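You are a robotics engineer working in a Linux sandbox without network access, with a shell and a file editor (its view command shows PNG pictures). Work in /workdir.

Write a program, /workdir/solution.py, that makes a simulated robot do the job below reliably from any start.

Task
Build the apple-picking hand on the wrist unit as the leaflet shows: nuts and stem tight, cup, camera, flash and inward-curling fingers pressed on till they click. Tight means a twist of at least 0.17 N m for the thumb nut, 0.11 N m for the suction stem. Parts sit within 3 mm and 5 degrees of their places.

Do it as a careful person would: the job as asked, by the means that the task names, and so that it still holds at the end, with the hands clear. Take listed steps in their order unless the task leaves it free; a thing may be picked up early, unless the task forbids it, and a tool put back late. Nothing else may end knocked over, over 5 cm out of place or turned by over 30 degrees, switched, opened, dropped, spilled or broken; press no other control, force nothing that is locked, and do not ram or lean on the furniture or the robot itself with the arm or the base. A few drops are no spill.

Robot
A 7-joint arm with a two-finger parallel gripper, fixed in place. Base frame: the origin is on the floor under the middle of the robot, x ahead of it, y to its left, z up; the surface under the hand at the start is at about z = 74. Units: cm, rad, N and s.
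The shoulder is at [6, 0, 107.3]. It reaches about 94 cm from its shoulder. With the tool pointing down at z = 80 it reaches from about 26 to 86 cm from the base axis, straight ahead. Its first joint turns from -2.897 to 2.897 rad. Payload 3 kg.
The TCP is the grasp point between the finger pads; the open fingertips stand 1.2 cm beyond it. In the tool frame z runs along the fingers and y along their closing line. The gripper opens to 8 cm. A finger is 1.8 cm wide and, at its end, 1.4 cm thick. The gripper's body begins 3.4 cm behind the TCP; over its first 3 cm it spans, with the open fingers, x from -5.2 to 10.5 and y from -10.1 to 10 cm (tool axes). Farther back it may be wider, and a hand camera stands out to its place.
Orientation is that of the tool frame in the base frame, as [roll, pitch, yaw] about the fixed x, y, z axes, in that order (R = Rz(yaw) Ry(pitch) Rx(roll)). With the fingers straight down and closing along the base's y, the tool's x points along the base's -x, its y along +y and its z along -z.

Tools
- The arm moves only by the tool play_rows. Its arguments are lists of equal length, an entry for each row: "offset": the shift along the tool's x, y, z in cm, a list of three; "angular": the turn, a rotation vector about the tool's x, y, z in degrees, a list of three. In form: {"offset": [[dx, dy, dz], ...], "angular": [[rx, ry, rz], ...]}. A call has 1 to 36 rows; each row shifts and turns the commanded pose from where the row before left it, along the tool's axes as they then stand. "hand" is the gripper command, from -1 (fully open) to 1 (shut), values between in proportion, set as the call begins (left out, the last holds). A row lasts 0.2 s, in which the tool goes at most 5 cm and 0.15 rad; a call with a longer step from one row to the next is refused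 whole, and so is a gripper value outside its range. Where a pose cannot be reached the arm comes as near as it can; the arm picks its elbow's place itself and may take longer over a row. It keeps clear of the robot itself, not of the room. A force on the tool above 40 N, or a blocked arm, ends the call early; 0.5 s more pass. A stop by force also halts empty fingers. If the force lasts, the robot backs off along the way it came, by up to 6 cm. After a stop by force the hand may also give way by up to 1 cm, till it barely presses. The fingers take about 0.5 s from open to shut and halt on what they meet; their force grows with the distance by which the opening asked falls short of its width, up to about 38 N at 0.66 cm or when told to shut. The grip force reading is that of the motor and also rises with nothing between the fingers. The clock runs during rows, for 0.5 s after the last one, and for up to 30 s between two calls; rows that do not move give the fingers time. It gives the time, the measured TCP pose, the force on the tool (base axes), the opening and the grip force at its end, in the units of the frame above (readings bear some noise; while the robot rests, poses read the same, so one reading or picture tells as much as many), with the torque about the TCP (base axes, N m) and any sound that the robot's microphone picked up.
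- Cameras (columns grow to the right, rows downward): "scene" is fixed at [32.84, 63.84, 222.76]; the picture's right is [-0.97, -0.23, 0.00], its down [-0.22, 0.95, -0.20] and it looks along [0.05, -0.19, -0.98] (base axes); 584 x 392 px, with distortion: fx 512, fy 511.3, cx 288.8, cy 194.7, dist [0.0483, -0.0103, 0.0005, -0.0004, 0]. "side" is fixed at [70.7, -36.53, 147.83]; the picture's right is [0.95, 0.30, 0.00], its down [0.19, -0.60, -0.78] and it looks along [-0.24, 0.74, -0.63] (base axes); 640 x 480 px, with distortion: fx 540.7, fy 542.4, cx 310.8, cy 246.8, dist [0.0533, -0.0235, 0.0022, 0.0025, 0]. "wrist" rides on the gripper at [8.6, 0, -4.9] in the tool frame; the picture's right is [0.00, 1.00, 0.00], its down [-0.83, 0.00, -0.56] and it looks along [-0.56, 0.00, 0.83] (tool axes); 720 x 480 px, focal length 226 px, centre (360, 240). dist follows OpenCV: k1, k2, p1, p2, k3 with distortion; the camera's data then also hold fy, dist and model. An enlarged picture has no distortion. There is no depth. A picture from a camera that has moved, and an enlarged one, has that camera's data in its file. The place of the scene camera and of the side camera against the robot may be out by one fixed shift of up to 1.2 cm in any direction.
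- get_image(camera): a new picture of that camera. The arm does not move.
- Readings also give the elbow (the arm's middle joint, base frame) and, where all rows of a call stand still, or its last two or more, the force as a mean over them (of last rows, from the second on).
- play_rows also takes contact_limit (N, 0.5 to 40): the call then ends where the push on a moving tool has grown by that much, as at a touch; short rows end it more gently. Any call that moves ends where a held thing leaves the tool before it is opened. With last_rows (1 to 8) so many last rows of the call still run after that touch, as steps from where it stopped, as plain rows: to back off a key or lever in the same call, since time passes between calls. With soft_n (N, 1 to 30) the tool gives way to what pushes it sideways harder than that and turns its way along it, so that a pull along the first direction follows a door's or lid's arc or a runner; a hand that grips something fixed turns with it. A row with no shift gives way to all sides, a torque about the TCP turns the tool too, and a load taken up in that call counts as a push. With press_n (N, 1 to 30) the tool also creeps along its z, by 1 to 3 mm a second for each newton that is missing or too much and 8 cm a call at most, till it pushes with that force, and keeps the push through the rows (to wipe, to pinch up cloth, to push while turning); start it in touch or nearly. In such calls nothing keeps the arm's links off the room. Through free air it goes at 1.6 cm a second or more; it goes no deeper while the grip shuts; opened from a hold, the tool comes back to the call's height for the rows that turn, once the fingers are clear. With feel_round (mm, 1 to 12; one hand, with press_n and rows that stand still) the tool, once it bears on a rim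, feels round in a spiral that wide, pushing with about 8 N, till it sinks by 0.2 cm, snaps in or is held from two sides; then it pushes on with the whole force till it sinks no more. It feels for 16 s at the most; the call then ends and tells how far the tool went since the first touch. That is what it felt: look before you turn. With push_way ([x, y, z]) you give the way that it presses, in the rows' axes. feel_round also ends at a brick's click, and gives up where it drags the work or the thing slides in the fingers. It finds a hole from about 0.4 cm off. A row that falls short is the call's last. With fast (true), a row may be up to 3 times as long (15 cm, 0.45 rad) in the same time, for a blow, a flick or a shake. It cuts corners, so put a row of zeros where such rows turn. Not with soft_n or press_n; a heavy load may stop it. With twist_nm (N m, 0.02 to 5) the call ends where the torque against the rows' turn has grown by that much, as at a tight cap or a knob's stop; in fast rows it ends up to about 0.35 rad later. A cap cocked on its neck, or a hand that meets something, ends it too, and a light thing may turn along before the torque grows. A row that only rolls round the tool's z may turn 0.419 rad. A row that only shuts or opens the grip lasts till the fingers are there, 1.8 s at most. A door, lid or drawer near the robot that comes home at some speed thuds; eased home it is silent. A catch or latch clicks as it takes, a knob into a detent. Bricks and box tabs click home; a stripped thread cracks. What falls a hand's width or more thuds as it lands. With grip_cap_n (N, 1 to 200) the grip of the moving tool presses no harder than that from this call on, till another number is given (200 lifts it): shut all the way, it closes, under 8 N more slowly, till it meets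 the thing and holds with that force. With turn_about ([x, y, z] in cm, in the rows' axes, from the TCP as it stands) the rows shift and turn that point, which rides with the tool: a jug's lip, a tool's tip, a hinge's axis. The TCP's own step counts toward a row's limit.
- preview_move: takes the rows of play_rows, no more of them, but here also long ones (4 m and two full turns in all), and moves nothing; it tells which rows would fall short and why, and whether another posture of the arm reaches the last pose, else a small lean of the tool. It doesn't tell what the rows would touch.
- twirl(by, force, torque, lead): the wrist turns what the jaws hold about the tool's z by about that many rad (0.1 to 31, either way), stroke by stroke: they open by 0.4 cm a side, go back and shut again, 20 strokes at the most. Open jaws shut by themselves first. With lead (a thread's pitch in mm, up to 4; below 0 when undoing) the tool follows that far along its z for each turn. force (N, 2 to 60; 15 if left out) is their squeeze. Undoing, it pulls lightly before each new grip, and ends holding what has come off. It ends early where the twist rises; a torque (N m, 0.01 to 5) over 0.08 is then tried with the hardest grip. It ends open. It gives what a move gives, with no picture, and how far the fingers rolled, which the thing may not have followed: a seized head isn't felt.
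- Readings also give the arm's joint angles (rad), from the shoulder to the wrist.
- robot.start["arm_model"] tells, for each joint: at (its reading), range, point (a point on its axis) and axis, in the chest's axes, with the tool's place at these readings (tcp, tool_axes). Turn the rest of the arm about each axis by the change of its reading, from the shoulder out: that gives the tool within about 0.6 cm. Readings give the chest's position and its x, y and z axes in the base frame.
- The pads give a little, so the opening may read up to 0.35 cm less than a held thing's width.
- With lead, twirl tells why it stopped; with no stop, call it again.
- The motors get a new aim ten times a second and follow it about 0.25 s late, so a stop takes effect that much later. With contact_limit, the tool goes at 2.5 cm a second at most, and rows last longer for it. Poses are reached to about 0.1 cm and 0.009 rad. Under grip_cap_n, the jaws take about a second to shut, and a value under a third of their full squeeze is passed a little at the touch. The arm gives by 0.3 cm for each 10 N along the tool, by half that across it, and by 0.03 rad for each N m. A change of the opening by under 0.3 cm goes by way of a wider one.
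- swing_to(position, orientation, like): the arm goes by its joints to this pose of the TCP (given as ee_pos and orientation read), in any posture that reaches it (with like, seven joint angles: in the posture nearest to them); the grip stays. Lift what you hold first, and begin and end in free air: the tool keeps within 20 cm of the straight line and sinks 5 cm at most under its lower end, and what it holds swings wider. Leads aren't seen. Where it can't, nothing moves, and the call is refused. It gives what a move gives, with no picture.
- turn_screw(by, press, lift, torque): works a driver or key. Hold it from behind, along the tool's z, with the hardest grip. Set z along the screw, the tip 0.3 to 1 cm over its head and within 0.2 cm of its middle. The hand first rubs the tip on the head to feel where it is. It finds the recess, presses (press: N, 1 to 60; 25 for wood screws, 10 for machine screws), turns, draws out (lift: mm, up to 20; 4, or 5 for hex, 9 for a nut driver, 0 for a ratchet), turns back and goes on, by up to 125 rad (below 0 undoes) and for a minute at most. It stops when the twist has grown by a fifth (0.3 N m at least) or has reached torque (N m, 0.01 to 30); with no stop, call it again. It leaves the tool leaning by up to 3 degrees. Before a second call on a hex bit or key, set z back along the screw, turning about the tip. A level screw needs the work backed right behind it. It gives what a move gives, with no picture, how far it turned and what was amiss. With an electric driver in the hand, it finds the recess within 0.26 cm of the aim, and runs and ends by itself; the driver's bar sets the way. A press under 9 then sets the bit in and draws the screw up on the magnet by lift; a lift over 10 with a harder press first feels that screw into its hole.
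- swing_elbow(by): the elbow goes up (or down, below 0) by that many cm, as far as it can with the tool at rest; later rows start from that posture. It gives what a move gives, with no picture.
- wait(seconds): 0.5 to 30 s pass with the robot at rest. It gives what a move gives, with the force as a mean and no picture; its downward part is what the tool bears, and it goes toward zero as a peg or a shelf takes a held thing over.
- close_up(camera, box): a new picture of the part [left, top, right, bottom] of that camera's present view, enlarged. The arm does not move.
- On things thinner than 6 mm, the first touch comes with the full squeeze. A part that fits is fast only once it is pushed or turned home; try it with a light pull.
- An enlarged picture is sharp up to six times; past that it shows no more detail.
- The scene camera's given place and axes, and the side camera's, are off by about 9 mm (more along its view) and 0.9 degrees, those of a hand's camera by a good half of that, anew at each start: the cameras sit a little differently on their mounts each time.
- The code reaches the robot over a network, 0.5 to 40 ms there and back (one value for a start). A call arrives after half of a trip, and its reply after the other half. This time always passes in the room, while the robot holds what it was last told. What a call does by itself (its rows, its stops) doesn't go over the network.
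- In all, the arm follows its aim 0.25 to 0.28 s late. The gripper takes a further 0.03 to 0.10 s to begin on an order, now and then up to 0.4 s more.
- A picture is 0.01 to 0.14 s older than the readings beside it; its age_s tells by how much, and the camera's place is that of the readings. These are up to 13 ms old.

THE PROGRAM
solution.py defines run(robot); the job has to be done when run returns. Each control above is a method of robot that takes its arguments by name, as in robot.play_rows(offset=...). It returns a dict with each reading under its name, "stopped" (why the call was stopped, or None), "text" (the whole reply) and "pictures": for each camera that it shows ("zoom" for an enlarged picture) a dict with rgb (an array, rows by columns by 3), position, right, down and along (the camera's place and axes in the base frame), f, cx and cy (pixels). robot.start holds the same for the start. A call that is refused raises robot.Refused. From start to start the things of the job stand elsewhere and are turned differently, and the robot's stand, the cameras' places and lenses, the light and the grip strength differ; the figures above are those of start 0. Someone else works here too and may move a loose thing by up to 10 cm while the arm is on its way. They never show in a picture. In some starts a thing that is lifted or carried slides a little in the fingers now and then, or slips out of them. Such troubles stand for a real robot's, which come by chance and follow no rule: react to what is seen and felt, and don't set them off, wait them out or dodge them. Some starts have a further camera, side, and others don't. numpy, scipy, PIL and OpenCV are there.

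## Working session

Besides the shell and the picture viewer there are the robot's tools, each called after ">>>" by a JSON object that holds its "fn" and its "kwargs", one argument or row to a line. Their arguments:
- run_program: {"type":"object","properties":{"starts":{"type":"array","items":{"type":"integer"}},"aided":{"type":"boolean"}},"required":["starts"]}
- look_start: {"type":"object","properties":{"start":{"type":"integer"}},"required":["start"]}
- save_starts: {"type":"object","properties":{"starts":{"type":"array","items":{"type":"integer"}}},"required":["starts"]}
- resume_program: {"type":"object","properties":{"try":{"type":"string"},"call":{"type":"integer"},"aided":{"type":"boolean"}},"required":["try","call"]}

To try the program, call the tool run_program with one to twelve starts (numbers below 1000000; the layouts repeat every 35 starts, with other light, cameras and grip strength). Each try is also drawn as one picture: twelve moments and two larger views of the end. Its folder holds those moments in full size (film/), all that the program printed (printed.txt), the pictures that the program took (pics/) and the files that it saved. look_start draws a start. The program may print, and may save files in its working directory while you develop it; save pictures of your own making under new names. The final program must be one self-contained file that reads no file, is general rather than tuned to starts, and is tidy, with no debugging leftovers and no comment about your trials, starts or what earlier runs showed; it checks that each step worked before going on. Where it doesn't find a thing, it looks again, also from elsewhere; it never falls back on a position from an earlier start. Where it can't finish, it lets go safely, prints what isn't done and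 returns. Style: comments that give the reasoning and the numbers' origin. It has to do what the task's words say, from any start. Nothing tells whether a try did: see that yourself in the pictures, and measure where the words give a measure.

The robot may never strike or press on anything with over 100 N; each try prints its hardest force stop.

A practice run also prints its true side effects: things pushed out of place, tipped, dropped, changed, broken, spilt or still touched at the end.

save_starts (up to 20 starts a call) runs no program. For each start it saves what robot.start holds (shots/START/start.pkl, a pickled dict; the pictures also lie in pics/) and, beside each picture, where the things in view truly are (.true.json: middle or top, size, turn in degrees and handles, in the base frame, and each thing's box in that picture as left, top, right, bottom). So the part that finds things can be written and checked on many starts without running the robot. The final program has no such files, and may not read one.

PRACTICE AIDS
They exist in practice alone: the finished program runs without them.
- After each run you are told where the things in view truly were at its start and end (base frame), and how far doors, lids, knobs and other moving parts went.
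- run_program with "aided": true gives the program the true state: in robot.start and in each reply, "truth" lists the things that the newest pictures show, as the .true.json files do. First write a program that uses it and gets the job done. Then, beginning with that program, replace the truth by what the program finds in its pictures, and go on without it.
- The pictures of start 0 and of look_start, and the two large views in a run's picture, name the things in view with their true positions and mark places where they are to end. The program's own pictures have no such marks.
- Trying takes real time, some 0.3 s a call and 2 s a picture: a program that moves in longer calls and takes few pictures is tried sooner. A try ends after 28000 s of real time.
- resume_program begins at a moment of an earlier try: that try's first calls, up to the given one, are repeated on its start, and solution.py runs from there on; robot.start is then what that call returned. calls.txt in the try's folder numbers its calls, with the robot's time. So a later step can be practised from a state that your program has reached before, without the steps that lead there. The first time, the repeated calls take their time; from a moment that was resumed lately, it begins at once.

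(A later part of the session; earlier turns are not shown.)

```bash
cd /workdir; cat dev/src/e_scene.py; cat dev/src/f_plan.py | head -230
```

```text
# ---------------------------------------------------------------- the scene

# A thing in plain view has a likeness of 0.6 to 0.85; a wrong model on it stays under 0.55.
SURE, LIKELY, GONE = 0.58, 0.47, 0.36


def best_matches(kind, turns, spots, views, slack, how_many, apart_by=6):
    """The best few matches that lie some slacks apart from each other, as things."""
    scores, poses = matches(kind, turns, spots, views, slack)
    chosen, top = [], scores.max(initial=0)
    while len(chosen) < how_many and len(spots) and scores.max() > max(0.2, top / 2):
        k = np.argmax(scores)
        chosen.append(Thing(kind, poses[k]))
        scores[norm(spots - spots[k]) < apart_by * slack] = 0
    return chosen


def find_unit(view, near, height):
    """The unit is a dark disc over a red plate; its edges tell it from the leaflet's pictures."""
    view.forget()
    spots = grid(np.r_[near[:2], height], 90, 1.0)
    for colour, ring, share in ((DARK, lathe((4, DISC_TOP), n=12), 0.25), (RED, lathe((8, PLATE[2])), 0.04)):
        v, u, shown = view.sample(spots[:, None] + ring)
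        spots = spots[((view.classes[v, u] == colour) & shown).mean(1) > share]
    found = best_matches(UNIT, yaws(36), spots, [view], 0.5, 2)
    found += [Thing(UNIT, thing.pose @ pose(yaw=np.pi)) for thing in found]     # it is nearly two-sided
    for thing in found:
        fit(thing, [view], reaches=(1, 0.5, 0.3))
    scores = [likeness(thing, [view])[0] for thing in found]
    return found[np.argmax(scores)] if found and max(scores) > 0.33 else None


class Scene:
    """What is known to stand on the table."""

    def __init__(self, wrist_unit):
        self.unit = wrist_unit
        self.things = [wrist_unit]
        self.outline = None

    @property
    def table(self):
        return self.unit.place[2]

    def at(self, x, y, z=0.0):
        """A point given in the unit's frame."""
        return apply(self.unit.pose, (x, y, z))

    def of_kind(self, kind):
        return [thing for thing in self.things if thing.kind is kind]

    def besides(self, *some):
        return [thing for thing in self.things if thing not in some]

    def missing(self):
        return [kind for kind in (PEG_BOARD,) + PARTS if len(self.of_kind(kind)) < kind.count]

    def grounded(self, spots):
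        """The spots at the height of what they lie on: the table, the unit's plate or the peg board."""
        spots = np.c_[spots[:, :2], np.full(len(spots), self.table)]
        for thing, size in [(self.unit, PLATE)] + [(board, BOARD) for board in self.of_kind(PEG_BOARD)]:
            spots[(np.abs(apply(inv(thing.pose), spots)[:, :2]) < size[:2]).all(1), 2] = self.table + size[2]
        return spots

    def inland(self, points):
        """How far inside the table's edge the points are."""
        return -(points[:, :2] @ self.outline[:, :2].T + self.outline[:, 2]).max(1)

    def _prepare(self, views):
        for view in views:
            view.forget()
            for thing in self.things:
                view.learn(thing.kind.shape, thing.pose)

    def calibrate(self, views):
        """Finds the unit's true place and the camera's true mount; tells whether most views then agree.

        Each view alone puts the unit somewhere else, by up to twice the mount's error.  The shift
        of the mount that explains this is the start for a fit of all edges in all views.
        """
        whole, lens, rows = self.unit, views[0].lens, []
        for view in views:
            view.forget()
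            turn = pose(R=whole.pose[:3, :3])
            for seeming in best_matches(UNIT, [turn], grid(whole.place, 4, 0.3), [view], 0.3, 1):
                fit(seeming, [view], reaches=(0.5, 0.3))
                ray = seeming.middle - view.eye
                rate = (np.outer(ray / ray[2], Z) - np.eye(3)) @ view.pose[:3, :3]
                trust = likeness(seeming, [view])[0] ** 2
                rows += [trust * np.c_[np.eye(2), rate[:2], (seeming.place - whole.place)[:2]]]
        rows = np.concatenate(rows + [0.02 * np.eye(5, 6)])
        x = np.linalg.lstsq(rows[:, :5], rows[:, 5], rcond=None)[0]
        whole.pose, lens.mount = shifted(whole.pose, np.r_[x[:2], 0]), lens.mount @ pose(x[2:])
        for view in views:
            view.refresh()
        fit(whole, views, (), RAISED, (0.8, 0.6, 0.5, 0.3, 0.2, 0.12, 0.08, 0.08), calibrate=True)
        return np.median([likeness(whole, [view])[0] for view in views]) > LIKELY

    def trace_table(self, views):
        """The table is the grey round the unit; a cell that any view shows as grass is not on it."""
        self._prepare(views)
        cells = self.unit.place + np.dstack([*np.mgrid[-75:76, -75:76], np.zeros((151, 151))])
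        grey, grass = np.zeros((2, 151, 151), int)
        for view in views:
            v, u, shown = view.sample(cells)
            grey += shown & (view.classes[v, u] == PALE)
            grass += shown & (view.classes[v, u] == GRASS)
        on = ((grey > 0) & (grass == 0)) | (norm(cells - self.unit.place) < 14)
        labels = cv2.connectedComponents(cv2.morphologyEx(on.astype(np.uint8), cv2.MORPH_OPEN, np.ones((5, 5))))[1]
        self.outline = ConvexHull(cells[labels == labels[75, 75]][:, :2]).equations

    def find_leaflet(self, views):
        """It faces the robot from close behind the unit.

        Its printed grid looks like a leaflet farther off, but only from one side.
        """
        self._prepare(views)
        turns = [pose(R=self.unit.pose[:3, :3]) @ pose(yaw=a * DEG) for a in range(-24, 25, 3)]
        found = best_matches(LEAFLET, turns, grid(self.at(0, 20), 18, 1.0), views, 0.8, 4, apart_by=3)
        for thing in found:
            fit(thing, views, self.things, reaches=(2, 1, 0.5, 0.3))
        self.things += sorted(found, key=lambda thing: self._belief(thing, views, 0.5))[-1:]

    def _belief(self, thing, views, caution):
        """A thing's likeness, the less the fewer sights there are of it."""
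        score, sights = likeness(thing, views, self.things)
        return score * sights / (sights + caution)

    def _promising(self, spots, views, colour):
        """The spots round which most views show that colour, and edges that no known thing explains."""
        ring = np.r_[lathe((0.5, 1.0), n=4), lathe((1.1, 1.2), n=10)]
        raised = spots[:, 2:] > self.table + 0.5        # there a known thing is always the background
        votes, voters = np.zeros((2, len(spots)))
        for view in views:
            v, u, shown = view.sample(spots[:, None] + ring)
            known = cv2.dilate(np.isfinite(view.depth).astype(np.uint8), np.ones((3, 3)))[v // CELL, u // CELL]
            telling = shown & (raised | (known == 0))
            edges = ((view.ridges(0.25).max(0)[v, u] > 150) & telling).sum(1) >= 3
            coloured = ((view.classes[v, u] == colour) & shown).sum(1) >= (2 if colour == PALE else 5)
            votes += edges & coloured
            voters += telling.mean(1) > 0.5
        return spots[votes > 0.55 * np.maximum(voters, 1)]

    def _intrudes(self, thing):
        skin = thing.skin
        return any(norm(other.middle - thing.middle) < other.kind.shape.radius + thing.kind.shape.radius
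                   and other.distance(skin).min() < -0.25 for other in self.things)

    def _candidates(self, kind, spots, views):
        """Poses of that kind on these spots, standing or fallen, each with its likeness."""
        found, wanted = [], kind.count - len(self.of_kind(kind))
        for down in (-Z,) + kind.lies:
            if down[2] > -1 and sum(score > SURE + 0.05 and thing.upright for score, thing in found) >= wanted:
                break
            rest, standing = kind.rest(down), down[2] == -1
            rest = shifted(rest, -apply(rest, Z if standing else kind.shape.centre) * (1, 1, 0))
            arm = norm(apply(rest, kind.shape.corners)[:, :2]).max()
            slack = 0.25 if arm < 4.5 else 0.5  # large things are sought in coarser steps
            if kind.fold == 0 and abs(down[2]) == 1:
                turns, ways = [rest], SLIDE
            else:
                span = TURN / kind.fold if standing else TURN
                turns, ways = [T @ rest for T in yaws(int(span * max(arm, 3) / (3 * slack)), span)], LEVEL
            some = spots[thinned(spots, 1.4 * slack)]
            for thing in best_matches(kind, turns, some, views, slack, wanted + 2):
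                thing.loose = kind in PARTS
                seeing = [view for view in views if view.frames(thing.middle)]
                fit(thing, seeing, self.things, ways, (2.5 * slack, 1.5 * slack, 0.25))
                guesses = [(thing, 0 if standing else 0.03)]
                if not standing and len(seeing) > 1:    # it may lean on something; one view can't tell
                    guesses.append((Thing(kind, thing.pose, thing.loose), 0.08))
                    fit(guesses[1][0], seeing, self.things, FREE, (0.9, 0.6, 0.3, 0.2))
                for guess, doubt in guesses:            # an odd pose must fit clearly better to be believed
                    found.append((self._belief(guess, seeing, 0.1) - doubt, guess))
        return found

    def discover(self, views, middle, radius, least=SURE):
        """Seeks the missing things in that disc; returns those that it has added to the scene."""
        spots = self.grounded(grid(middle, radius, 0.35))
        spots = spots[self.inland(spots) > 1.5]
        self._prepare(views)
        added = []
        # The board may carry others, and grey things show best once the coloured ones are explained.
        for kinds in ((PEG_BOARD,), PARTS[:-2], (COVER,), (FINGER,)):
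            kinds = [kind for kind in kinds if kind in self.missing()]
            spots = self.grounded(spots)
            promising = {colour: self._promising(spots, views, colour) for colour in {k.colour for k in kinds}}
            found = [c for kind in kinds for c in self._candidates(kind, promising[kind.colour], views)]
            for score, thing in sorted(found, key=lambda c: -c[0]):
                if score > least and thing.kind in self.missing() and not self._intrudes(thing):
                    self.things.append(thing)
                    added.append(thing)
                    for view in views:
                        view.learn(thing.kind.shape, thing.pose)
        return added

    def rummage(self, kind, views, middle, radius):
        """Seeks a thing that has come to rest on others, at any height and in any attitude; tells if it is found."""
        shape = kind.shape
        slack = 0.35 if shape.radius < 4 else 0.7
        self._prepare(views)
        spots = np.concatenate([grid(np.r_[middle[:2], self.table + z], radius, 1.6 * slack)
                                for z in np.arange(0.8, 15, 1.6 * slack)])
        spots = self._promising(spots - Z, views, kind.colour) + Z
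        room = np.min([thing.distance(spots) for thing in self.things], axis=0, initial=np.inf)
        spots = spots[(room > 0.2) & (room < shape.radius)]
        turns = [shifted(T, -apply(T, shape.middle)) for T in attitudes(2.5 * slack / shape.radius, kind.fold)]
        found = best_matches(kind, turns, spots, views, slack, 10, apart_by=2)
        for thing in found:
            thing.loose = True
            fit(thing, views, self.things, FREE, (1.2, 0.9, 0.6, 0.4, 0.25, 0.15))
        scores = [0 if self._intrudes(thing) else self._belief(thing, views, 0.2) for thing in found]
        if max(scores, default=0) < LIKELY:
            return False
        self.things.append(found[np.argmax(scores)])
        return True


# ---------------------------------------------------------------- planning

# The arm errs by 0.1 cm and the seeing by less; the body and the leaflet are modelled more roughly.
HAND_MARGINS, LEAFLET_MARGIN = np.repeat((0.18, 0.5), 4), 0.8   # for the jaws' and the body's solids
PAD = (0.9, -0.65, 1.2)                                         # half width; from, to along the tool's z
LOWEST = np.concatenate(jaw_corners(2.0) + hand_corners())      # one of these comes nearest to the table
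STEEPEST = 62 * DEG                                             # the tool's lean; more lays the wrist on the table
TALLEST = 11.0                                                  # a standing finger


@dataclass(eq=False)
class Seat:
    """A part's place on the unit.

    guide:  the height at which it meets what leads it there.
    early:  how far over its place it is let go, or stops on its thread.
    click:  whether it is pressed on.
    torque: for a screwed part, the least twist that counts as tight; grip is the TCP's height on it.
    """
    kind: Kind
    pose: np.ndarray
    guide: float
    early: float = 0.0
    click: bool = False
    torque: float = 0.0
    grip: float = 0.0


def seats():
    """The leaflet's steps 2 to 9, in the unit's frame."""
    def out(radius, bearing, z):
        return pose(radius * heading(bearing) + z * Z, yaw=bearing)

    # The gear slides its last 4 mm by itself, since the jaws can't follow between the channels.
    # The screwed parts are gripped so high that the turning jaws pass over their neighbours.
    return ([Seat(GEAR, out(0, 0, DISC_TOP), 10.8, early=0.4)]
            + [Seat(KNUCKLE, out(3.8, a, DISC_TOP), 7.35) for a in CHANNELS]
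            + [Seat(COVER, out(0, STUDS[0], 7.45), 10.8)]
            + [Seat(NUT, out(STUD_CIRCLE, a, 8.03), 9.45, early=0.6, torque=0.17, grip=2.85) for a in STUDS]
            + [Seat(STEM, out(0, 0, 9.65), 10.8, early=0.4, torque=0.11, grip=2.3),
               Seat(CUP, out(0, 0, 11.84), 12.8, click=True),
               Seat(CAMERA, out(-PEG_OUT, 0, BRACKET_TOP), 5.8, click=True),
               Seat(FLASH, out(PEG_OUT, 0, BRACKET_TOP), 5.8, click=True)]
            + [Seat(FINGER, out(4.6, a, 8.2), 9.6, click=True) for a in CHANNELS])


@dataclass(eq=False)
class Grasp:
    pose: np.ndarray        # of the tool, in the part's frame
    width: float
    cost: float = 0.0
    rough: bool = False     # whether the part may turn as the jaws close


def tools_round(kind, middle, line, way, pitches, backs):
    """Tool poses at a point of a part, pitched from a way about the closing line and drawn back.

    Each comes with the part's surface between the pads, in the tool's frame.
    """
    surface = np.r_[kind.shape.edge, kind.shape.face]
    for pitch, back in itertools.product(np.radians(pitches), backs):
        z = rot(pitch * line) @ way
        T = pose(middle - back * z, np.c_[np.cross(line, z), line, z])
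        p = apply(inv(T), surface)
        yield T, back, p[(np.abs(p[:, 0]) < PAD[0]) & (p[:, 2] > PAD[1]) & (p[:, 2] < PAD[2])]


@functools.cache
def grasps(kind):
    """All grasps at a kind's holds: from every side round the closing line, at several depths."""
    found = []
    for middle, line, width, cost in kind.holds:
        for y in (line, -line)[:2 if kind.fold else 1]:
            for T, back, p in tools_round(kind, middle, y, unit(y[2] * y - Z), range(0, 360, 15), np.arange(6) * 0.3):
                touched = [p[side * p[:, 1] > width / 2 - 0.07] for side in (1, -1)]
                if min(map(len, touched)) < 3 or np.abs(p[:, 1]).max() > width / 2 + 0.2:
                    continue
                # A firm grasp touches along some length, and not just with the pads' very ends.
                span = min(norm(np.ptp(t[:, ::2], axis=0)) for t in touched)
                depth = min(PAD[2] - t[:, 2].min() for t in touched)
                if span > 0.55 and depth > 0.4:
                    weak = 1.5 * max(0, 1.2 - span) + 2 * max(0, 1.1 - depth)
                    found.append(Grasp(T, width, cost + 0.3 * back + weak))
    return found


def rough_grasps(thing):
    """Grasps with level jaws from all round, that take a part however it lies.

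    They are the worse the less the pads meet it face to face, and the less they reach over it.
    A long part swivels into line with the pads, and would slide out if taken aslant near an end.
    """
    kind, found = thing.kind, []
    axes, down = yaws(24)[:, :3, 0] @ thing.pose[:3, :3], -thing.pose[2, :3]
    middles = [hold[0] for hold in kind.holds] if kind.shape.radius > 4 else [kind.shape.centre]
    for middle, y in itertools.product(np.unique(middles, axis=0), axes):
        for T, _, p in tools_round(kind, middle, y, down, (0, 20, -20, 40, -40, 55, -55), (0.3, 0.8, 1.3, 1.8)):
            if len(p) > 20:
                low, high = p[:, 1].min(), p[:, 1].max()
                a, b = p[p[:, 1] < low + 0.15], p[p[:, 1] > high - 0.15]
                askew = norm((a.mean(0) - b.mean(0))[::2]) / (high - low)
                depth = PAD[2] - max(a[:, 2].min(), b[:, 2].min())
                risk = high - low + norm(np.cross(middle - kind.shape.centre, down))
                if askew < 0.8 and depth > 0.4 and 0.8 < risk < 7:
                    cost = 4 * askew + 3 * max(0, 1.1 - depth) + 0.5 * risk
                    found.append(Grasp(T @ pose((low + high) / 2 * Y), high - low, cost, rough=True))
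    return found


def tips(kind, rest, line):
    """The poses, tipped about a line, in which a part may be let go and will drop into that rest.

    Its weight must still be rising 10 degrees farther on.  Each pose is given in the
    frame of the resting part, with a cost that grows with the angle and the fall.
    """
    found = [(pose(), 0.0)]
    for step in (10 * DEG, -10 * DEG):
        poses = [kind.set_down(rest[:3, :3] @ rot(k * step * line)) for k in range(9)]
        heights = [apply(T, kind.shape.centre)[2] for T in poses]
        for k in itertools.takewhile(lambda k: heights[k - 1] < heights[k] < heights[k + 1], range(1, 8)):
            found.append((inv(poses[0]) @ poses[k], 0.7 * k + 2 * (heights[k] - heights[0])))
    return found


@functools.cache
def hand_skin(opening):
    return Shape([(corners, ANY) for corners in jaw_corners(opening) + hand_corners()], step=0.5).skin


@functools.lru_cache(2000)
def swept_hand(narrowest, widest, sweep):
    """The space that the hand takes with its jaws between two openings, moving by sweep in its own axes."""
    solids = [np.r_[a, b] for a, b in zip(jaw_corners(narrowest), jaw_corners(widest))] + hand_corners()
    return Solids([np.r_[corners, corners + sweep] for corners in solids])


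def legs(way):
    """Start and run of each leg of a way out, which leads through its offsets and then straight up."""
    corners = [np.zeros(3), *way, way[-1] + 15 * Z]
    return [(a, b - a) for a, b in zip(corners, corners[1:])]


def link_balls(T, posture):
    """Balls (middles, radii) that cover the wrist and the forearm, whose end bulges 13 cm to the left."""
    ends = [apply(T, -15 * Z), posture.hub, apply(T, -26 * Z), (posture.hub + posture.wrist) / 2]
    forearm = [posture.wrist + (posture.elbow - posture.wrist) * t for t in (0, 0.15, 0.3, 0.45, 0.6)]
    bulge = [middle + 7.5 * posture.zero[:, 1] for middle in forearm[:3]]
    return np.array(ends + forearm + bulge), np.array([5.5, 6, 6, 6.5] + [7.5] * 5 + [6] * 3)


def lean_of(tools):
    """How far tool poses are from pointing straight down."""
    return np.arccos(np.clip(-tools[..., 2, 2], -1, 1))


def lean_cost(lean):
    return 3 * lean + 0.7 * (lean > 0.1)


class Obstacles:
    """The skins of some things near a place, and the table."""

    def __init__(self, things, near, table=-np.inf):
        points = np.concatenate([np.c_[thing.skin, np.full(len(thing.skin), LEAFLET_MARGIN * (thing.kind is LEAFLET))]
                                 for thing in things] + [np.zeros((0, 4))])
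        close = norm((points[:, :3] - near)[:, :2]) < 24
        self.points, self.margins = points[close, :3], points[close, 3]
        self.coarse = points[thinned(points[:, :3], 2.0), :3]
        self.table = table

    def _gap(self, solids, T, margins=0.0, enough=-np.inf):
        """The least distance of the points from those solids.  A sample is tried first for one under enough."""
        lowest = apply(T, solids.corners)[:, 2].min()
        for stride in (23, 1):
            i = stride * np.flatnonzero(self.points[::stride, 2] > lowest - 1)
            p = apply(inv(T), self.points[i])
            near = ((p > solids.corners.min(0) - 1.5) & (p < solids.corners.max(0) + 1.5)).all(1)
            gap = (solids.distances(p[near]) - margins - self.margins[i[near], None]).min(initial=1.0)
            if gap < enough:
                break
        return gap

    def hand_gap(self, T, narrowest, widest, way):
        """The room that is left round the hand on that way out, beyond its margins."""
        hand = swept_hand(narrowest, widest, (0, 0, 0))
        gap = min(apply(T, hull.points)[:, 2].min() - self.table - margin
                  for hull, margin in zip(hand.hulls, HAND_MARGINS))
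        for start, run in legs(way):
            if gap > 0:
                hand = swept_hand(narrowest, widest, tuple(np.round(run @ T[:3, :3], 1)))
                gap = min(gap, self._gap(hand, shifted(T, start), HAND_MARGINS, enough=0))
        return gap

    def lets_out(self, thing, way):
        """Whether a part gets out that way, coming no nearer to anything than it is."""
        shape, T = thing.kind.shape, thing.pose
        least = min(0.15, self._gap(shape, T) - 0.08)
        if least < -0.35 and thing.upright:     # a peg sticks in it, and that leads straight up
            return len(way) == 1
        return all(self._gap(Solids([np.r_[hull.points, hull.points + run @ T[:3, :3]] for hull in shape.hulls]),
                             shifted(T, start)) > least for start, run in legs(way))

    def links_clear(self, T, posture):
        middles, radii = link_balls(T, posture)
        high = self.coarse[self.coarse[:, 2] > (middles[:, 2] - radii).min() - 1]
        return (middles[:, 2] - radii > self.table + 0.5).all() and (norm(high[:, None] - middles) > radii + 1).all()

    def hides(self, point, eye):
        to_eye, p = eye - point, self.points - point
        share = np.clip(p @ to_eye / (to_eye @ to_eye), 0, 1)
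        return (norm(p - share[:, None] * to_eye) < 0.4).any()


@dataclass
class End:
    """The hand at one end of a transfer, the part in it and at rest, and the open and laden hand's ways out."""
    pose: np.ndarray
    part: np.ndarray
    opening: float
    way_open: list
    way_laden: list
    cost: float
    rest: np.ndarray = None


@dataclass
class Transfer:
    thing: Thing
    grasp: Grasp
    pick: End
```

```bash
cd /workdir; cat dev/src/f_plan.py | tail -n +231
```

```text
    put: End
    seat: Seat = None       # None where the part is only set down elsewhere


@dataclass
class Drag:
    """The shut jaws, in that pose, bear on a part's top and draw it along the run."""
    thing: Thing
    pose: np.ndarray
    run: np.ndarray


@dataclass
class Site:
    """Where a part is picked or put: its poses that serve alike, what is round it, its own ways out.

    The hand may lean up to lean there.  On the table the part may be let go a little tipped.
    """
    kind: Kind
    poses: np.ndarray
    around: Obstacles
    ways: list
    lean: float
    picking: bool
    tipping: bool = False
    known_tips: dict = field(default_factory=dict)

    def stances(self, grasp):
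        """For each pose and tip that the lean allows: the cost, the part at rest and the part in the hand."""
        line = tuple(grasp.pose[:3, 1])
        if line not in self.known_tips:
            self.known_tips[line] = tips(self.kind, self.poses[0], np.array(line)) if self.tipping else [(pose(), 0)]
        found = []
        for tip, cost in self.known_tips[line]:
            parts = self.poses @ tip
            leans = lean_of(parts @ grasp.pose)
            found += [(cost + lean_cost(leans[k]), self.poses[k], parts[k]) for k in np.flatnonzero(leans < self.lean)]
        return found


class Planner:
    """Chooses grasps and ways that keep the hand, the wrist and the part off everything else."""

    def __init__(self, scene, arm):
        self.scene, self.arm = scene, arm
        self.shunned = []   # tool poses that have gone wrong

    def _end(self, site, part, T, grasp):
        """The hand at T on the part in that pose, if there is room for it."""
        around, back = site.around, -T[:3, 2]
        ways = [[4 * Z]] if back[2] > 0.99 else [[4 * back], [4 * Z], [4 * unit(back * (1, 1, 0))]]
        laden = next((way for way in site.ways if around.hand_gap(T, grasp.width, grasp.width, way) > 0), None)
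        if laden is None or not around.links_clear(T, self.arm.posture(T[:3, 3], T[:3, 2])):
            return None
        thing = Thing(site.kind, part)
        itself = Obstacles([thing], thing.place)
        cost = (len(laden) > 1) + (site.picking and around.hides(thing.middle, apply(T, (8.6, 0, -9))))
        best = None
        for spare, way in itertools.product((1.6, 0.8), ways):
            opening = min(grasp.width + spare, 8.0)
            gap = around.hand_gap(T, opening, opening, way)
            end = End(T, part, opening, way, laden, cost + 3 * max(0, 0.4 - gap) + 0.5 * (site.picking and spare < 1))
            if gap > 0 and (not best or end.cost < best.cost - 0.1) and itself.hand_gap(T, opening, opening, way) > 0:
                best = end
        return best

    def _best_end(self, site, grasp, bound):
        """The cheapest end for a grasp at a site, if one is cheaper than the bound."""
        options = []
        for cost, rest, part in site.stances(grasp):
            T = part @ grasp.pose
            if cost < bound and (LOWEST @ T[2, :3]).min() + T[2, 3] > self.scene.table:
                failures = sum(d < 1.5 and a < 0.5 for d, a in (apart(T, bad) for bad in self.shunned))
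                options.append((cost + self.arm.strain(T) + (0, 3, np.inf)[min(failures, 2)], rest, part))
        best = None
        for cost, rest, part in sorted(options, key=lambda option: option[0]):
            if cost > bound - 0.3 * bool(best):
                break
            end = self._end(site, part, part @ grasp.pose, grasp)
            if end and cost + end.cost < bound:
                best, end.cost, end.rest = end, cost + end.cost, rest
                bound = end.cost
        return best

    def transfer(self, thing, goals, seat=None, lean=STEEPEST, ignoring=(), held=None, rough=False):
        """The cheapest way to bring a thing to one of those poses, or None.  Held is a grasp in use."""
        scene, kind, up = self.scene, thing.kind, [4 * Z]
        goal, at_pick = Thing(kind, goals[0]), scene.besides(thing, *ignoring)
        at_put = at_pick if seat else scene.besides(thing)
        # On the unit the part is meant to touch what is built; only loose things hinder it there.
        if not Obstacles([t for t in at_put if t.loose or not seat], goal.place).lets_out(goal, up):
            return None
        put_site = Site(kind, goals, Obstacles(at_put, goal.place, scene.table), [up], lean, False, not (seat or rough))
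        pick_site = Site(kind, thing.pose @ kind.twins()[:1 if rough else None],
                         Obstacles(at_pick, thing.place, scene.table), [up], STEEPEST, True)
        if not held and not pick_site.around.lets_out(thing, up):   # first out sideways from under a bracket
            outward = bearing_of(thing.place - scene.unit.place)
            slides = [[0.3 * Z, 0.3 * Z + 4 * heading(outward + a * DEG)] for a in (0, 30, -30, 60, -60, 90, -90)]
            pick_site.ways = [way for way in slides if pick_site.around.lets_out(thing, way)][:3]

        ranked = []
        for grasp in [held] if held else rough_grasps(thing) if rough else grasps(kind):
            least_pick = 0 if held else min((cost for cost, *_ in pick_site.stances(grasp)), default=np.inf)
            least_put = min((cost for cost, *_ in put_site.stances(grasp)), default=np.inf)
            ranked.append((grasp.cost + least_pick + least_put, least_put, grasp))
        best, bound, patience = None, 35.0, 8
        for least, least_put, grasp in sorted(ranked, key=lambda entry: entry[0]):
            patience -= bool(best)
            if least > bound - 0.3 or patience < 0:
                break
            pick = None if held else self._best_end(pick_site, grasp, bound - grasp.cost - least_put)
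            spent = grasp.cost + (pick.cost if pick else 0)
            put = (held or pick) and self._best_end(put_site, grasp, bound - spent)
            if put:
                best, bound = Transfer(thing, grasp, pick, put, seat), spent + put.cost
        return best

    def _comfort(self, thing, spots):
        """How far spots are from other things and from the table's edge, less what they lack of easy reach."""
        points = np.concatenate([other.skin[::8, :2] for other in self.scene.besides(thing)])
        room = np.minimum([norm(points - spot[:2]).min(initial=20) for spot in spots], 1.5 * self.scene.inland(spots))
        return room - 2 * np.maximum(0, np.abs(norm((spots - self.arm.shoulder)[:, :2]) - 55) - 15)

    def free_spots(self, thing):
        """A few spots of bare table, as roomy and as near to this thing as may be."""
        spots = grid(self.scene.unit.place, 55, 2.0)
        spots = spots[self.scene.inland(spots) > 8]
        worth = self._comfort(thing, spots) - 0.1 * norm(spots - thing.place)
        chosen = []
        for _ in range(3):
            chosen.append(spots[np.argmax(worth)])
            worth[norm(spots - chosen[-1]) < 10] = -np.inf
        return chosen

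    def parking(self, thing, rests, **terms):
        """A transfer that sets a thing down on a free spot, in the first of those attitudes that can be had.

        A lying part isn't pointed at the robot, since the last joint would be at its end to stand it up.
        """
        for rest, spot in itertools.product(rests, self.free_spots(thing)):
            goals = pose(spot) @ yaws(24) @ thing.kind.set_down(rest[:3, :3])
            plan = self.transfer(thing, goals[goals[:, :3, 2] @ heading(bearing_of(spot - self.arm.shoulder)) > -0.4],
                                 **terms)
            if plan:
                return plan
        return None

    def drag(self, thing):
        """A way to draw a part that the jaws can't get round toward more room or easier reach; or None."""
        scene, skin = self.scene, thing.skin
        around = Obstacles(scene.besides(thing), thing.place, scene.table)
        top = skin[np.argmax(skin[:, 2] - 0.7 * norm((skin - skin.mean(0))[:, :2]))]
        runs = 6 * yaws(16)[:, :3, 0]
        runs = [run for run in runs[np.argsort(-self._comfort(thing, top + runs))[:7]]
                if around.lets_out(thing, [0.3 * Z, 0.3 * Z + run])]
        for pitch, run, bearing in itertools.product((0, 20, -20, 40, -40), runs[:3], range(0, 360, 15)):
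            T = pointing_down(top, bearing * DEG, pitch * DEG) @ pose((PAD[0] * np.sign(pitch), 0, -PAD[2]))
            if (self.arm.strain(T) < 3 and around.links_clear(T, self.arm.posture(T[:3, 3], T[:3, 2]))
                    and all(around.hand_gap(shifted(T, z * Z), 0, 0, [run]) > 0 for z in (0, 1))):
                return Drag(thing, T, run)
        return None

    def _hinders(self, other, plan):
        """Whether the hand or the part would meet that other thing in a transfer."""
        for end in (plan.pick, plan.put):
            alone, T = Obstacles([other], end.pose[:3, 3]), end.pose
            if not (alone.links_clear(T, self.arm.posture(T[:3, 3], T[:3, 2]))
                    and alone.hand_gap(T, end.opening, end.opening, end.way_open) > 0
                    and alone.hand_gap(T, plan.grasp.width, plan.grasp.width, end.way_laden) > 0
                    and alone.lets_out(Thing(plan.thing.kind, end.part), end.way_laden)):
                return True
        return False

    def _first_of(self, attempts, waiting):
        """The first attempt's transfer that can be had; or one that takes away a loose part which bars it."""
        loose = [thing for thing in self.scene.besides(*waiting) if thing.loose and thing.parked < 2]
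        for attempt in attempts:
            plan = attempt(ignoring=())
            bold = attempt(ignoring=loose) if plan is None and loose and len(waiting) < 3 else None
            if bold:                            # it may do to take away the tall ones
                bold = attempt(ignoring=[thing for thing in loose if thing.kind is FINGER]) or bold
                for thing in loose:
                    if plan is None and self._hinders(thing, bold):
                        plan = self._clearing(thing, waiting)
            if plan:
                return plan
        return None

    def _clearing(self, thing, waiting):
        return self._first_of([functools.partial(self.parking, thing, [pose()] + thing.sides()),
                               functools.partial(self.parking, thing, [thing.pose], rough=True)], waiting + [thing])

    def next_move(self, thing, seat, target):
        """The next move toward seating that thing: the seating itself, or a move that prepares it."""
        if seat.torque:                         # the hand must be free to turn all round the thread
            tools = [pointing_down(apply(target, seat.grip * Z), a) for a in np.arange(24) * TURN / 24]
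            for other in self.scene.besides(thing):
                alone = Obstacles([other], target[:3, 3])
                if other.loose and min(alone.hand_gap(T, 2.0, 4.0, [Z]) for T in tools) < 0:
                    return self._clearing(other, [thing])
        seating = functools.partial(self.transfer, thing, shifted(target, seat.early * Z) @ thing.kind.twins(), seat)
        parking = functools.partial(self.parking, thing)
        # A part that can't go on as it is gripped is stood up on a free spot first.  One that can't
        # be stood up from where it is, is laid on its side there, or at least brought there somehow.
        attempts = [functools.partial(seating, 32 * DEG),
                    functools.partial(parking, [] if thing.parked and thing.upright else [pose()]),
                    seating,
                    functools.partial(parking, thing.sides()),
                    functools.partial(parking, [] if thing.parked else [thing.pose], rough=True)]
        return self._first_of(attempts, [thing]) or (None if thing.parked else self.drag(thing))

    def safe_heights(self, path, opening, held=None, in_hand=None):
        """For each pose of a path, a height of the TCP at which all passes 1.5 cm over everything."""
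        scene, cell, half = self.scene, 0.5, 200
        origin = scene.unit.place[:2] - half * cell

        def cells(points):
            return tuple(np.clip((points[:, :2] - origin) / cell, 0, 2 * half - 1).astype(int).T)

        # The floor of this map lies over any part, since one may have been moved unseen,
        # and a part that is lost may have come to stand on any other.
        tops = np.full((2 * half, 2 * half), scene.table + TALLEST, np.float32)
        lost = max([kind.shape.corners[:, 2].max() for kind in scene.missing() if kind in PARTS], default=0)
        for thing in scene.besides(held):
            np.maximum.at(tops, cells(thing.skin), thing.skin[:, 2] + lost * (thing.kind in PARTS))
        tops = cv2.dilate(tops, cv2.getStructuringElement(cv2.MORPH_ELLIPSE, (11, 11))) + 1.5
        carried = np.r_[hand_skin(round(opening * 2) / 2), apply(in_hand, held.kind.shape.skin) if held else [Z]]
        underside = np.r_[lathe((0.9, -0.45), (0.5, -0.9), n=12), [-Z]]
        heights = []
        for T in path:
            middles, radii = link_balls(T, self.arm.posture(T[:3, 3], T[:3, 2]))
            points = np.r_[apply(T, carried), (middles[:, None] + radii[:, None, None] * underside).reshape(-1, 3)]
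            heights.append(T[2, 3] + (tops[cells(points)] - points[:, 2]).max())
        return np.array(heights)
```

```bash
cd /workdir; cat dev/src/g_job.py | head -290
```

```text
# ---------------------------------------------------------------- the job

TABLE_GUESS = 74.0      # from the robot's description; the survey measures the true height
TOUCH = 5               # N; the least push that stands clear of the force sensor's noise while moving
EMPTY = 0.4             # jaws that are shut further hold nothing; the thinnest hold is 1 cm
SPARE_TWIST = 0.04      # N m beyond the least; three times the error of four readings' mean
PITCH = 0.1             # of the threads: a nut sinks 0.6 cm in about 35 rad


class Job:
    """Surveys the table and builds the parts in, one after the other."""

    def __init__(self, robot):
        self.arm = Arm(robot)
        self.scene = self.planner = None
        self.held = self.in_hand = None         # the thing in the jaws, and its pose in the tool frame
        self.first_sight = None                 # the jaws' width then, its likeness, and the seeing's error
        self.placed = None                      # the transfer whose part is on the unit but not yet secured
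        self.doubts = []                        # what could not be made sure of
        self.built = []                         # (seat, thing) for each step that is done

    # -- getting about

    def must(self, ran, doing):
        if not ran:
            raise Trouble(f'stopped while {doing}: {self.arm.stopped}')

    def travel(self, goal, opening=None):
        """Takes the hand up, over everything, and to the goal or as near above it as is safe."""
        arm = self.arm
        path = arm.swing(goal)
        heights = self.planner.safe_heights(path, max(arm.width, opening or 0), self.held, self.in_hand)
        heights[[0, -1]] = np.maximum(heights[[0, -1]], (arm.aim[2, 3], goal[2, 3]))
        heights = np.minimum(np.maximum.accumulate(heights), np.maximum.accumulate(heights[::-1])[::-1])
        path = [shifted(T, (height - T[2, 3]) * Z) for T, height in zip(path, heights)]
        if heights[0] > arm.aim[2, 3] + 0.3:
            self.must(arm.move(shifted(arm.aim, (heights[0] - arm.aim[2, 3]) * Z), step=2.5), 'rising')
        rows = arm.paced(path[1:])
        self.must(arm.play(rows + rows[-1:], opening), 'travelling')

    def feel_along(self, poses, doing):
        """Goes through those poses slowly, and stops at any touch."""
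        for T in poses:
            self.must(self.arm.move(T, contact_limit=TOUCH), doing)

    def look_from(self, point, bearing, out=11, up=36, pitch=20 * DEG):
        """Takes the camera that far out from a point toward a bearing, and that far above it."""
        T = pointing_down((0, 0, 0), bearing, pitch)
        eye = point + out * heading(bearing) + up * Z
        self.travel(self.arm.eased(shifted(T, eye - (T @ CAMERA_ON_TOOL)[:3, 3])), 8.0)

    # -- finding things

    def find_the_unit(self):
        """It shows in the first picture as a rule; else the hand looks all round."""
        arm = self.arm
        view = arm.view(arm.robot.start['pictures']['wrist'], np.r_[arm.at[:2, 3], TABLE_GUESS])
        for bearing in np.radians((0, 50, 100, -50, -100, 0)):
            found = find_unit(view, arm.shoulder, TABLE_GUESS)
            if found:
                self.scene = Scene(found)
                self.planner = Planner(self.scene, arm)
                return
            below = np.r_[arm.shoulder[:2], TABLE_GUESS] + 58 * heading(bearing)
            arm.play(arm.paced(arm.swing(pointing_down(below + 40 * Z, bearing + np.pi, 15 * DEG))))
            view = arm.look(below + lathe((60, 0)))
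        raise Trouble('the wrist unit is nowhere to be seen')

    def tour(self):
        """Pictures of the whole table from its front and its back, and of the unit from each station.

        The low stations hold the tool at another angle, which tells the table's height
        from the camera's place on the hand.
        """
        scene, arm = self.scene, self.arm
        tiles, close, wide = [], [], []
        for side in (-1, 1):
            bearing = bearing_of(scene.unit.pose[:3, 1] * side)
            for x, low in ((28, False), (-6, False), (-40, False), (0, True))[::-side]:
                x += 12 * (side > 0 and not low)
                self.look_from(scene.at(x, 0), bearing, **dict(out=14, up=22, pitch=-20 * DEG) if low else {})
                reach = 20 if low else 29
                tiles.append(arm.look(apply(scene.unit.pose, box(x - reach, x + reach, -22, 22, 0, 0))))
                close.append(arm.look(scene.unit.corners, 0.5))
                if abs(x) < 10 and not low:
                    wide.append(arm.look(apply(scene.unit.pose, box(-40, 40, -22, 30, 0, 15))))
        return tiles, close, wide

    def survey(self):
        scene = self.scene
        tiles, close, wide = self.tour()
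        if not scene.calibrate(close):
            raise Trouble('the wrist unit could not be measured')
        scene.find_leaflet(tiles + wide)
        scene.trace_table(tiles + wide)
        for least in (SURE, LIKELY):
            scene.discover(tiles, scene.unit.place, 62, least)

    def seek(self, kind, near=None):
        """Looks for one more thing of that kind: round a place from three sides, then everywhere."""
        scene, arm = self.scene, self.arm

        def found(views, middle, radius, levels):
            return any(thing.kind is kind for least in levels for thing in scene.discover(views, middle, radius, least))

        views = []
        if near is not None:
            near = np.r_[near[:2], scene.table]
            for turn in (np.pi / 2, np.pi, -np.pi / 2):
                self.look_from(near, bearing_of(near - arm.shoulder) + turn, out=10, up=28)
                views.append(arm.look(near + lathe((17, 0), (12, TALLEST))))
            if found(views, near, 17, (SURE, LIKELY)):
                return True
        tiles, close, _ = self.tour()
        self.forget_moved(tiles)
        return (found(tiles, scene.unit.place, 62, (SURE, LIKELY))
                or scene.rummage(kind, close[1:-1], scene.unit.place, 16)
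                or bool(views) and scene.rummage(kind, views, near, 17)
                or found(tiles, scene.unit.place, 62, (GONE + 0.05,)))

    def refit(self, thing, views):
        """Corrects a loose thing's pose by new pictures.  Tells whether it may still be where it was."""
        ways = LEVEL if thing.kind.fold or not thing.upright else SLIDE
        score, sights, T = best_fit(thing.kind, [thing.pose], views, self.scene.besides(thing), ways)
        if sights > 0.3 and score > GONE:
            thing.pose = T
        return sights <= 0.3 or score > GONE

    def forget_moved(self, views, near=None):
        """Drops the loose things that the pictures don't bear out from the scene, and returns them."""
        moved = []
        for thing in self.scene.things:
            if thing.loose and (near is None or norm((thing.place - near)[:2]) < 20):
                score, sights = likeness(thing, views, self.scene.besides(thing))
                if sights > 0.5 and score < LIKELY and not self.refit(thing, views):
                    moved.append(thing)
        self.scene.things = self.scene.besides(*moved)
        return moved

    def lost(self, things, where=None):
        """Finds things again that are not where they were; what was planned with them is void."""
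        self.scene.things = self.scene.besides(*things)
        for thing in things:
            if thing.kind in self.scene.missing():
                self.seek(thing.kind, thing.place if where is None else where)
        raise Trouble(' and '.join(f'a {thing.kind.name}' for thing in things) + ' had to be found again')

    # -- taking

    def approach(self, plan):
        """Brings the open hand before the part, looking twice on the way.  Returns the grasp's pose."""
        arm, thing, end = self.arm, plan.thing, plan.pick
        planned = thing.pose
        self.travel(shifted(end.pose, end.way_open[-1]), end.opening)
        moved = self.forget_moved([arm.look(thing.place + lathe((16, 0), (10, TALLEST)))], thing.place)
        if moved:
            self.lost(moved)
        self.feel_along([shifted(end.pose, end.way_open[-1])], 'coming down')
        if not self.refit(thing, [arm.look(thing.corners, 1.0)]):
            self.lost([thing])
        T = thing.pose @ inv(planned) @ end.pose
        shift, turn = apart(T, end.pose)
        if shift > 0.4 or turn > 5 * DEG:
            raise Trouble(f'the {thing.kind.name} has shifted')
        return T

    def grip(self, plan, T):
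        """Goes in to T along the planned way and shuts the jaws on the part."""
        arm, end = self.arm, plan.pick
        if arm.home_in(T, contact_limit=TOUCH):
            if plan.grasp.rough:                # shut slowly, or the part is flung away as it swivels
                arm.rest(12, opening=0.0, grip_cap_n=4)
            arm.rest(4, opening=0.0, grip_cap_n=200)
            # The pads give by up to 0.35 cm; a part that is gripped askew reads wider.
            if (EMPTY if plan.grasp.rough else plan.grasp.width - 0.5) < arm.width < end.opening - 0.3:
                return
        self.planner.shunned.append(T)
        arm.rest(4, opening=end.opening)
        arm.move(shifted(arm.aim, end.way_open[-1]), contact_limit=2 * TOUCH)
        self.lost([plan.thing])

    def size_up(self, plan):
        """Sees how the part sits in the jaws, which have centred it and, unless it jams, turned it into line."""
        arm, thing = self.arm, plan.thing
        views, others = [arm.look(thing.corners, 1.5)], self.scene.besides(thing)
        in_line = arm.at @ inv(plan.grasp.pose)
        starts = [shifted(in_line, (thing.pose - in_line)[2, 3] * Z), thing.pose]
        if plan.grasp.rough:
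            middle = arm.at[:3, 3]
            starts = [pose(middle, yaw=turn * DEG) @ pose(-middle) @ starts[0]
                      for turn in sorted(range(-75, 76, 15), key=abs)]
        elif arm.width > plan.grasp.width + 0.05:
            starts.reverse()
        ways = FREE if not thing.upright else LEVEL if thing.kind.fold else SLIDE
        score, sights, T = best_fit(thing.kind, starts, views, others, ways, SURE + 0.1)
        seen = sights > 0.3 and score > GONE
        thing.pose = T if seen else starts[0]
        self.held, self.in_hand = thing, inv(arm.at) @ thing.pose
        score, _, T = best_fit(thing.kind, [thing.pose], views, others, self.slides())
        error = inv(arm.at) @ T @ inv(self.in_hand)
        self.first_sight = (arm.width, min(score, 0.8), error) if seen else (arm.width, 0.7, pose())

    def take(self, plan):
        """Picks the part up.  One that catches on something is put back."""
        arm = self.arm
        plan.thing.pose = plan.pick.part        # of the poses that look alike, the one that the plan counts with
        self.grip(plan, self.approach(plan))
        self.size_up(plan)
        start = arm.aim
        try:
            self.feel_along([shifted(start, offset) for offset in plan.pick.way_laden], 'lifting')
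        except Trouble:
            if arm.width > EMPTY:
                self.planner.shunned.append(start)
                arm.move(start, contact_limit=TOUCH)
                self.let_go(plan.pick)
            raise

    # -- carrying

    def slides(self):
        """The ways in which the held part can move between the pads."""
        x, y, z = self.arm.at[:3, :3].T
        lever = self.held.middle - self.arm.at[:3, 3]
        ways = [np.r_[x, 0, 0, 0], np.r_[z, 0, 0, 0], np.r_[np.cross(y, lever), y]]
        return np.array(ways + [np.r_[0, 0, 0, self.held.pose[:3, 2]]] * (self.held.kind is COVER))

    def check_hold(self, plan):
        """Sees whether the part has slid in the fingers, and if so how it sits now.

        One picture misjudges distance and tilt a little.  So the pose is kept while the part
        shows in the same spot, and else corrected by the error that the first picture showed.
        """
        arm, thing = self.arm, self.held
        if arm.width < EMPTY:
            raise Trouble(f'the {thing.kind.name} has fallen')
        thing.pose = arm.at @ self.in_hand
        width, first_score, error = self.first_sight
        if abs(arm.width - width) > 0.12:       # it was jammed askew, and has come into line
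            return self.size_up(plan)
        views, others = [arm.look(thing.corners, 1.5)], self.scene.besides(thing)
        score, _, T = best_fit(thing.kind, [thing.pose], views, others, np.c_[arm.at[:3, :2].T, np.zeros((2, 3))])
        if score > first_score - 0.12 and apart(T, thing.pose)[0] < 0.1:
            return
        starts = [arm.at @ pose((x, 0, z), rot(pitch * Y)) @ error @ self.in_hand
                  for pitch, x, z in itertools.product((0, 0.2, -0.2, 0.5, -0.5), (0, 0.7, -0.7), (0, 0.7, -0.7))]
        score, _, T = best_fit(thing.kind, starts, views, others, self.slides(), first_score - 0.08)
        if score < GONE:
            raise Trouble(f'the {thing.kind.name} is not seen in the fingers')
        self.in_hand = inv(error) @ inv(arm.at) @ T
        thing.pose = arm.at @ self.in_hand

    def adapted(self, plan):
        """That plan, or a new one if the part sits otherwise in the fingers than it counts with."""
        thing, seat, goal = plan.thing, plan.seat, plan.put.part
        shift, turn = apart(goal @ inv(self.in_hand), plan.put.pose)
        if shift < 0.3 and turn < 4 * DEG:
            return plan
        held = Grasp(inv(self.in_hand), plan.grasp.width, rough=plan.grasp.rough)
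        plan = (seat and self.planner.transfer(thing, goal @ thing.kind.twins(), seat, held=held)
                or self.planner.parking(thing, [pose(), *thing.sides(), thing.pose], held=held))
        if not plan:
            raise Trouble(f'the {thing.kind.name} sits badly in the fingers')
        return plan

    def carry(self, plan):
        """Brings the part over where it is to go.  Returns the plan, made anew if the part has slid."""
        arm, done = self.arm, None
        for _ in range(5):
            plan = self.adapted(plan)
            if plan is done:
                return plan
            goal, seat, done = plan.put.part, plan.seat, plan
            above = shifted(goal, (self.scene.table + seat.guide - goal[2, 3] + 1.5 if seat else 2.0) * Z)
            self.travel(above @ inv(self.in_hand))
            if not arm.move(above @ inv(self.in_hand), contact_limit=TOUCH):
                self.must(arm.move(shifted(arm.aim, 1.5 * Z)), 'carrying')
            self.check_hold(plan)
        raise Trouble(f'the {plan.thing.kind.name} keeps sliding in the fingers')

    def height_over(self, goal):
        return (self.arm.at @ self.in_hand)[2, 3] - goal[2, 3]

    def unload(self):
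        """Aims the tool at where it is, so that it pushes on nothing."""
        arm = self.arm
        arm.move(pose(arm.at[:3, 3], arm.aim[:3, :3]))

    def let_go(self, end):
        arm, thing = self.arm, self.held
```

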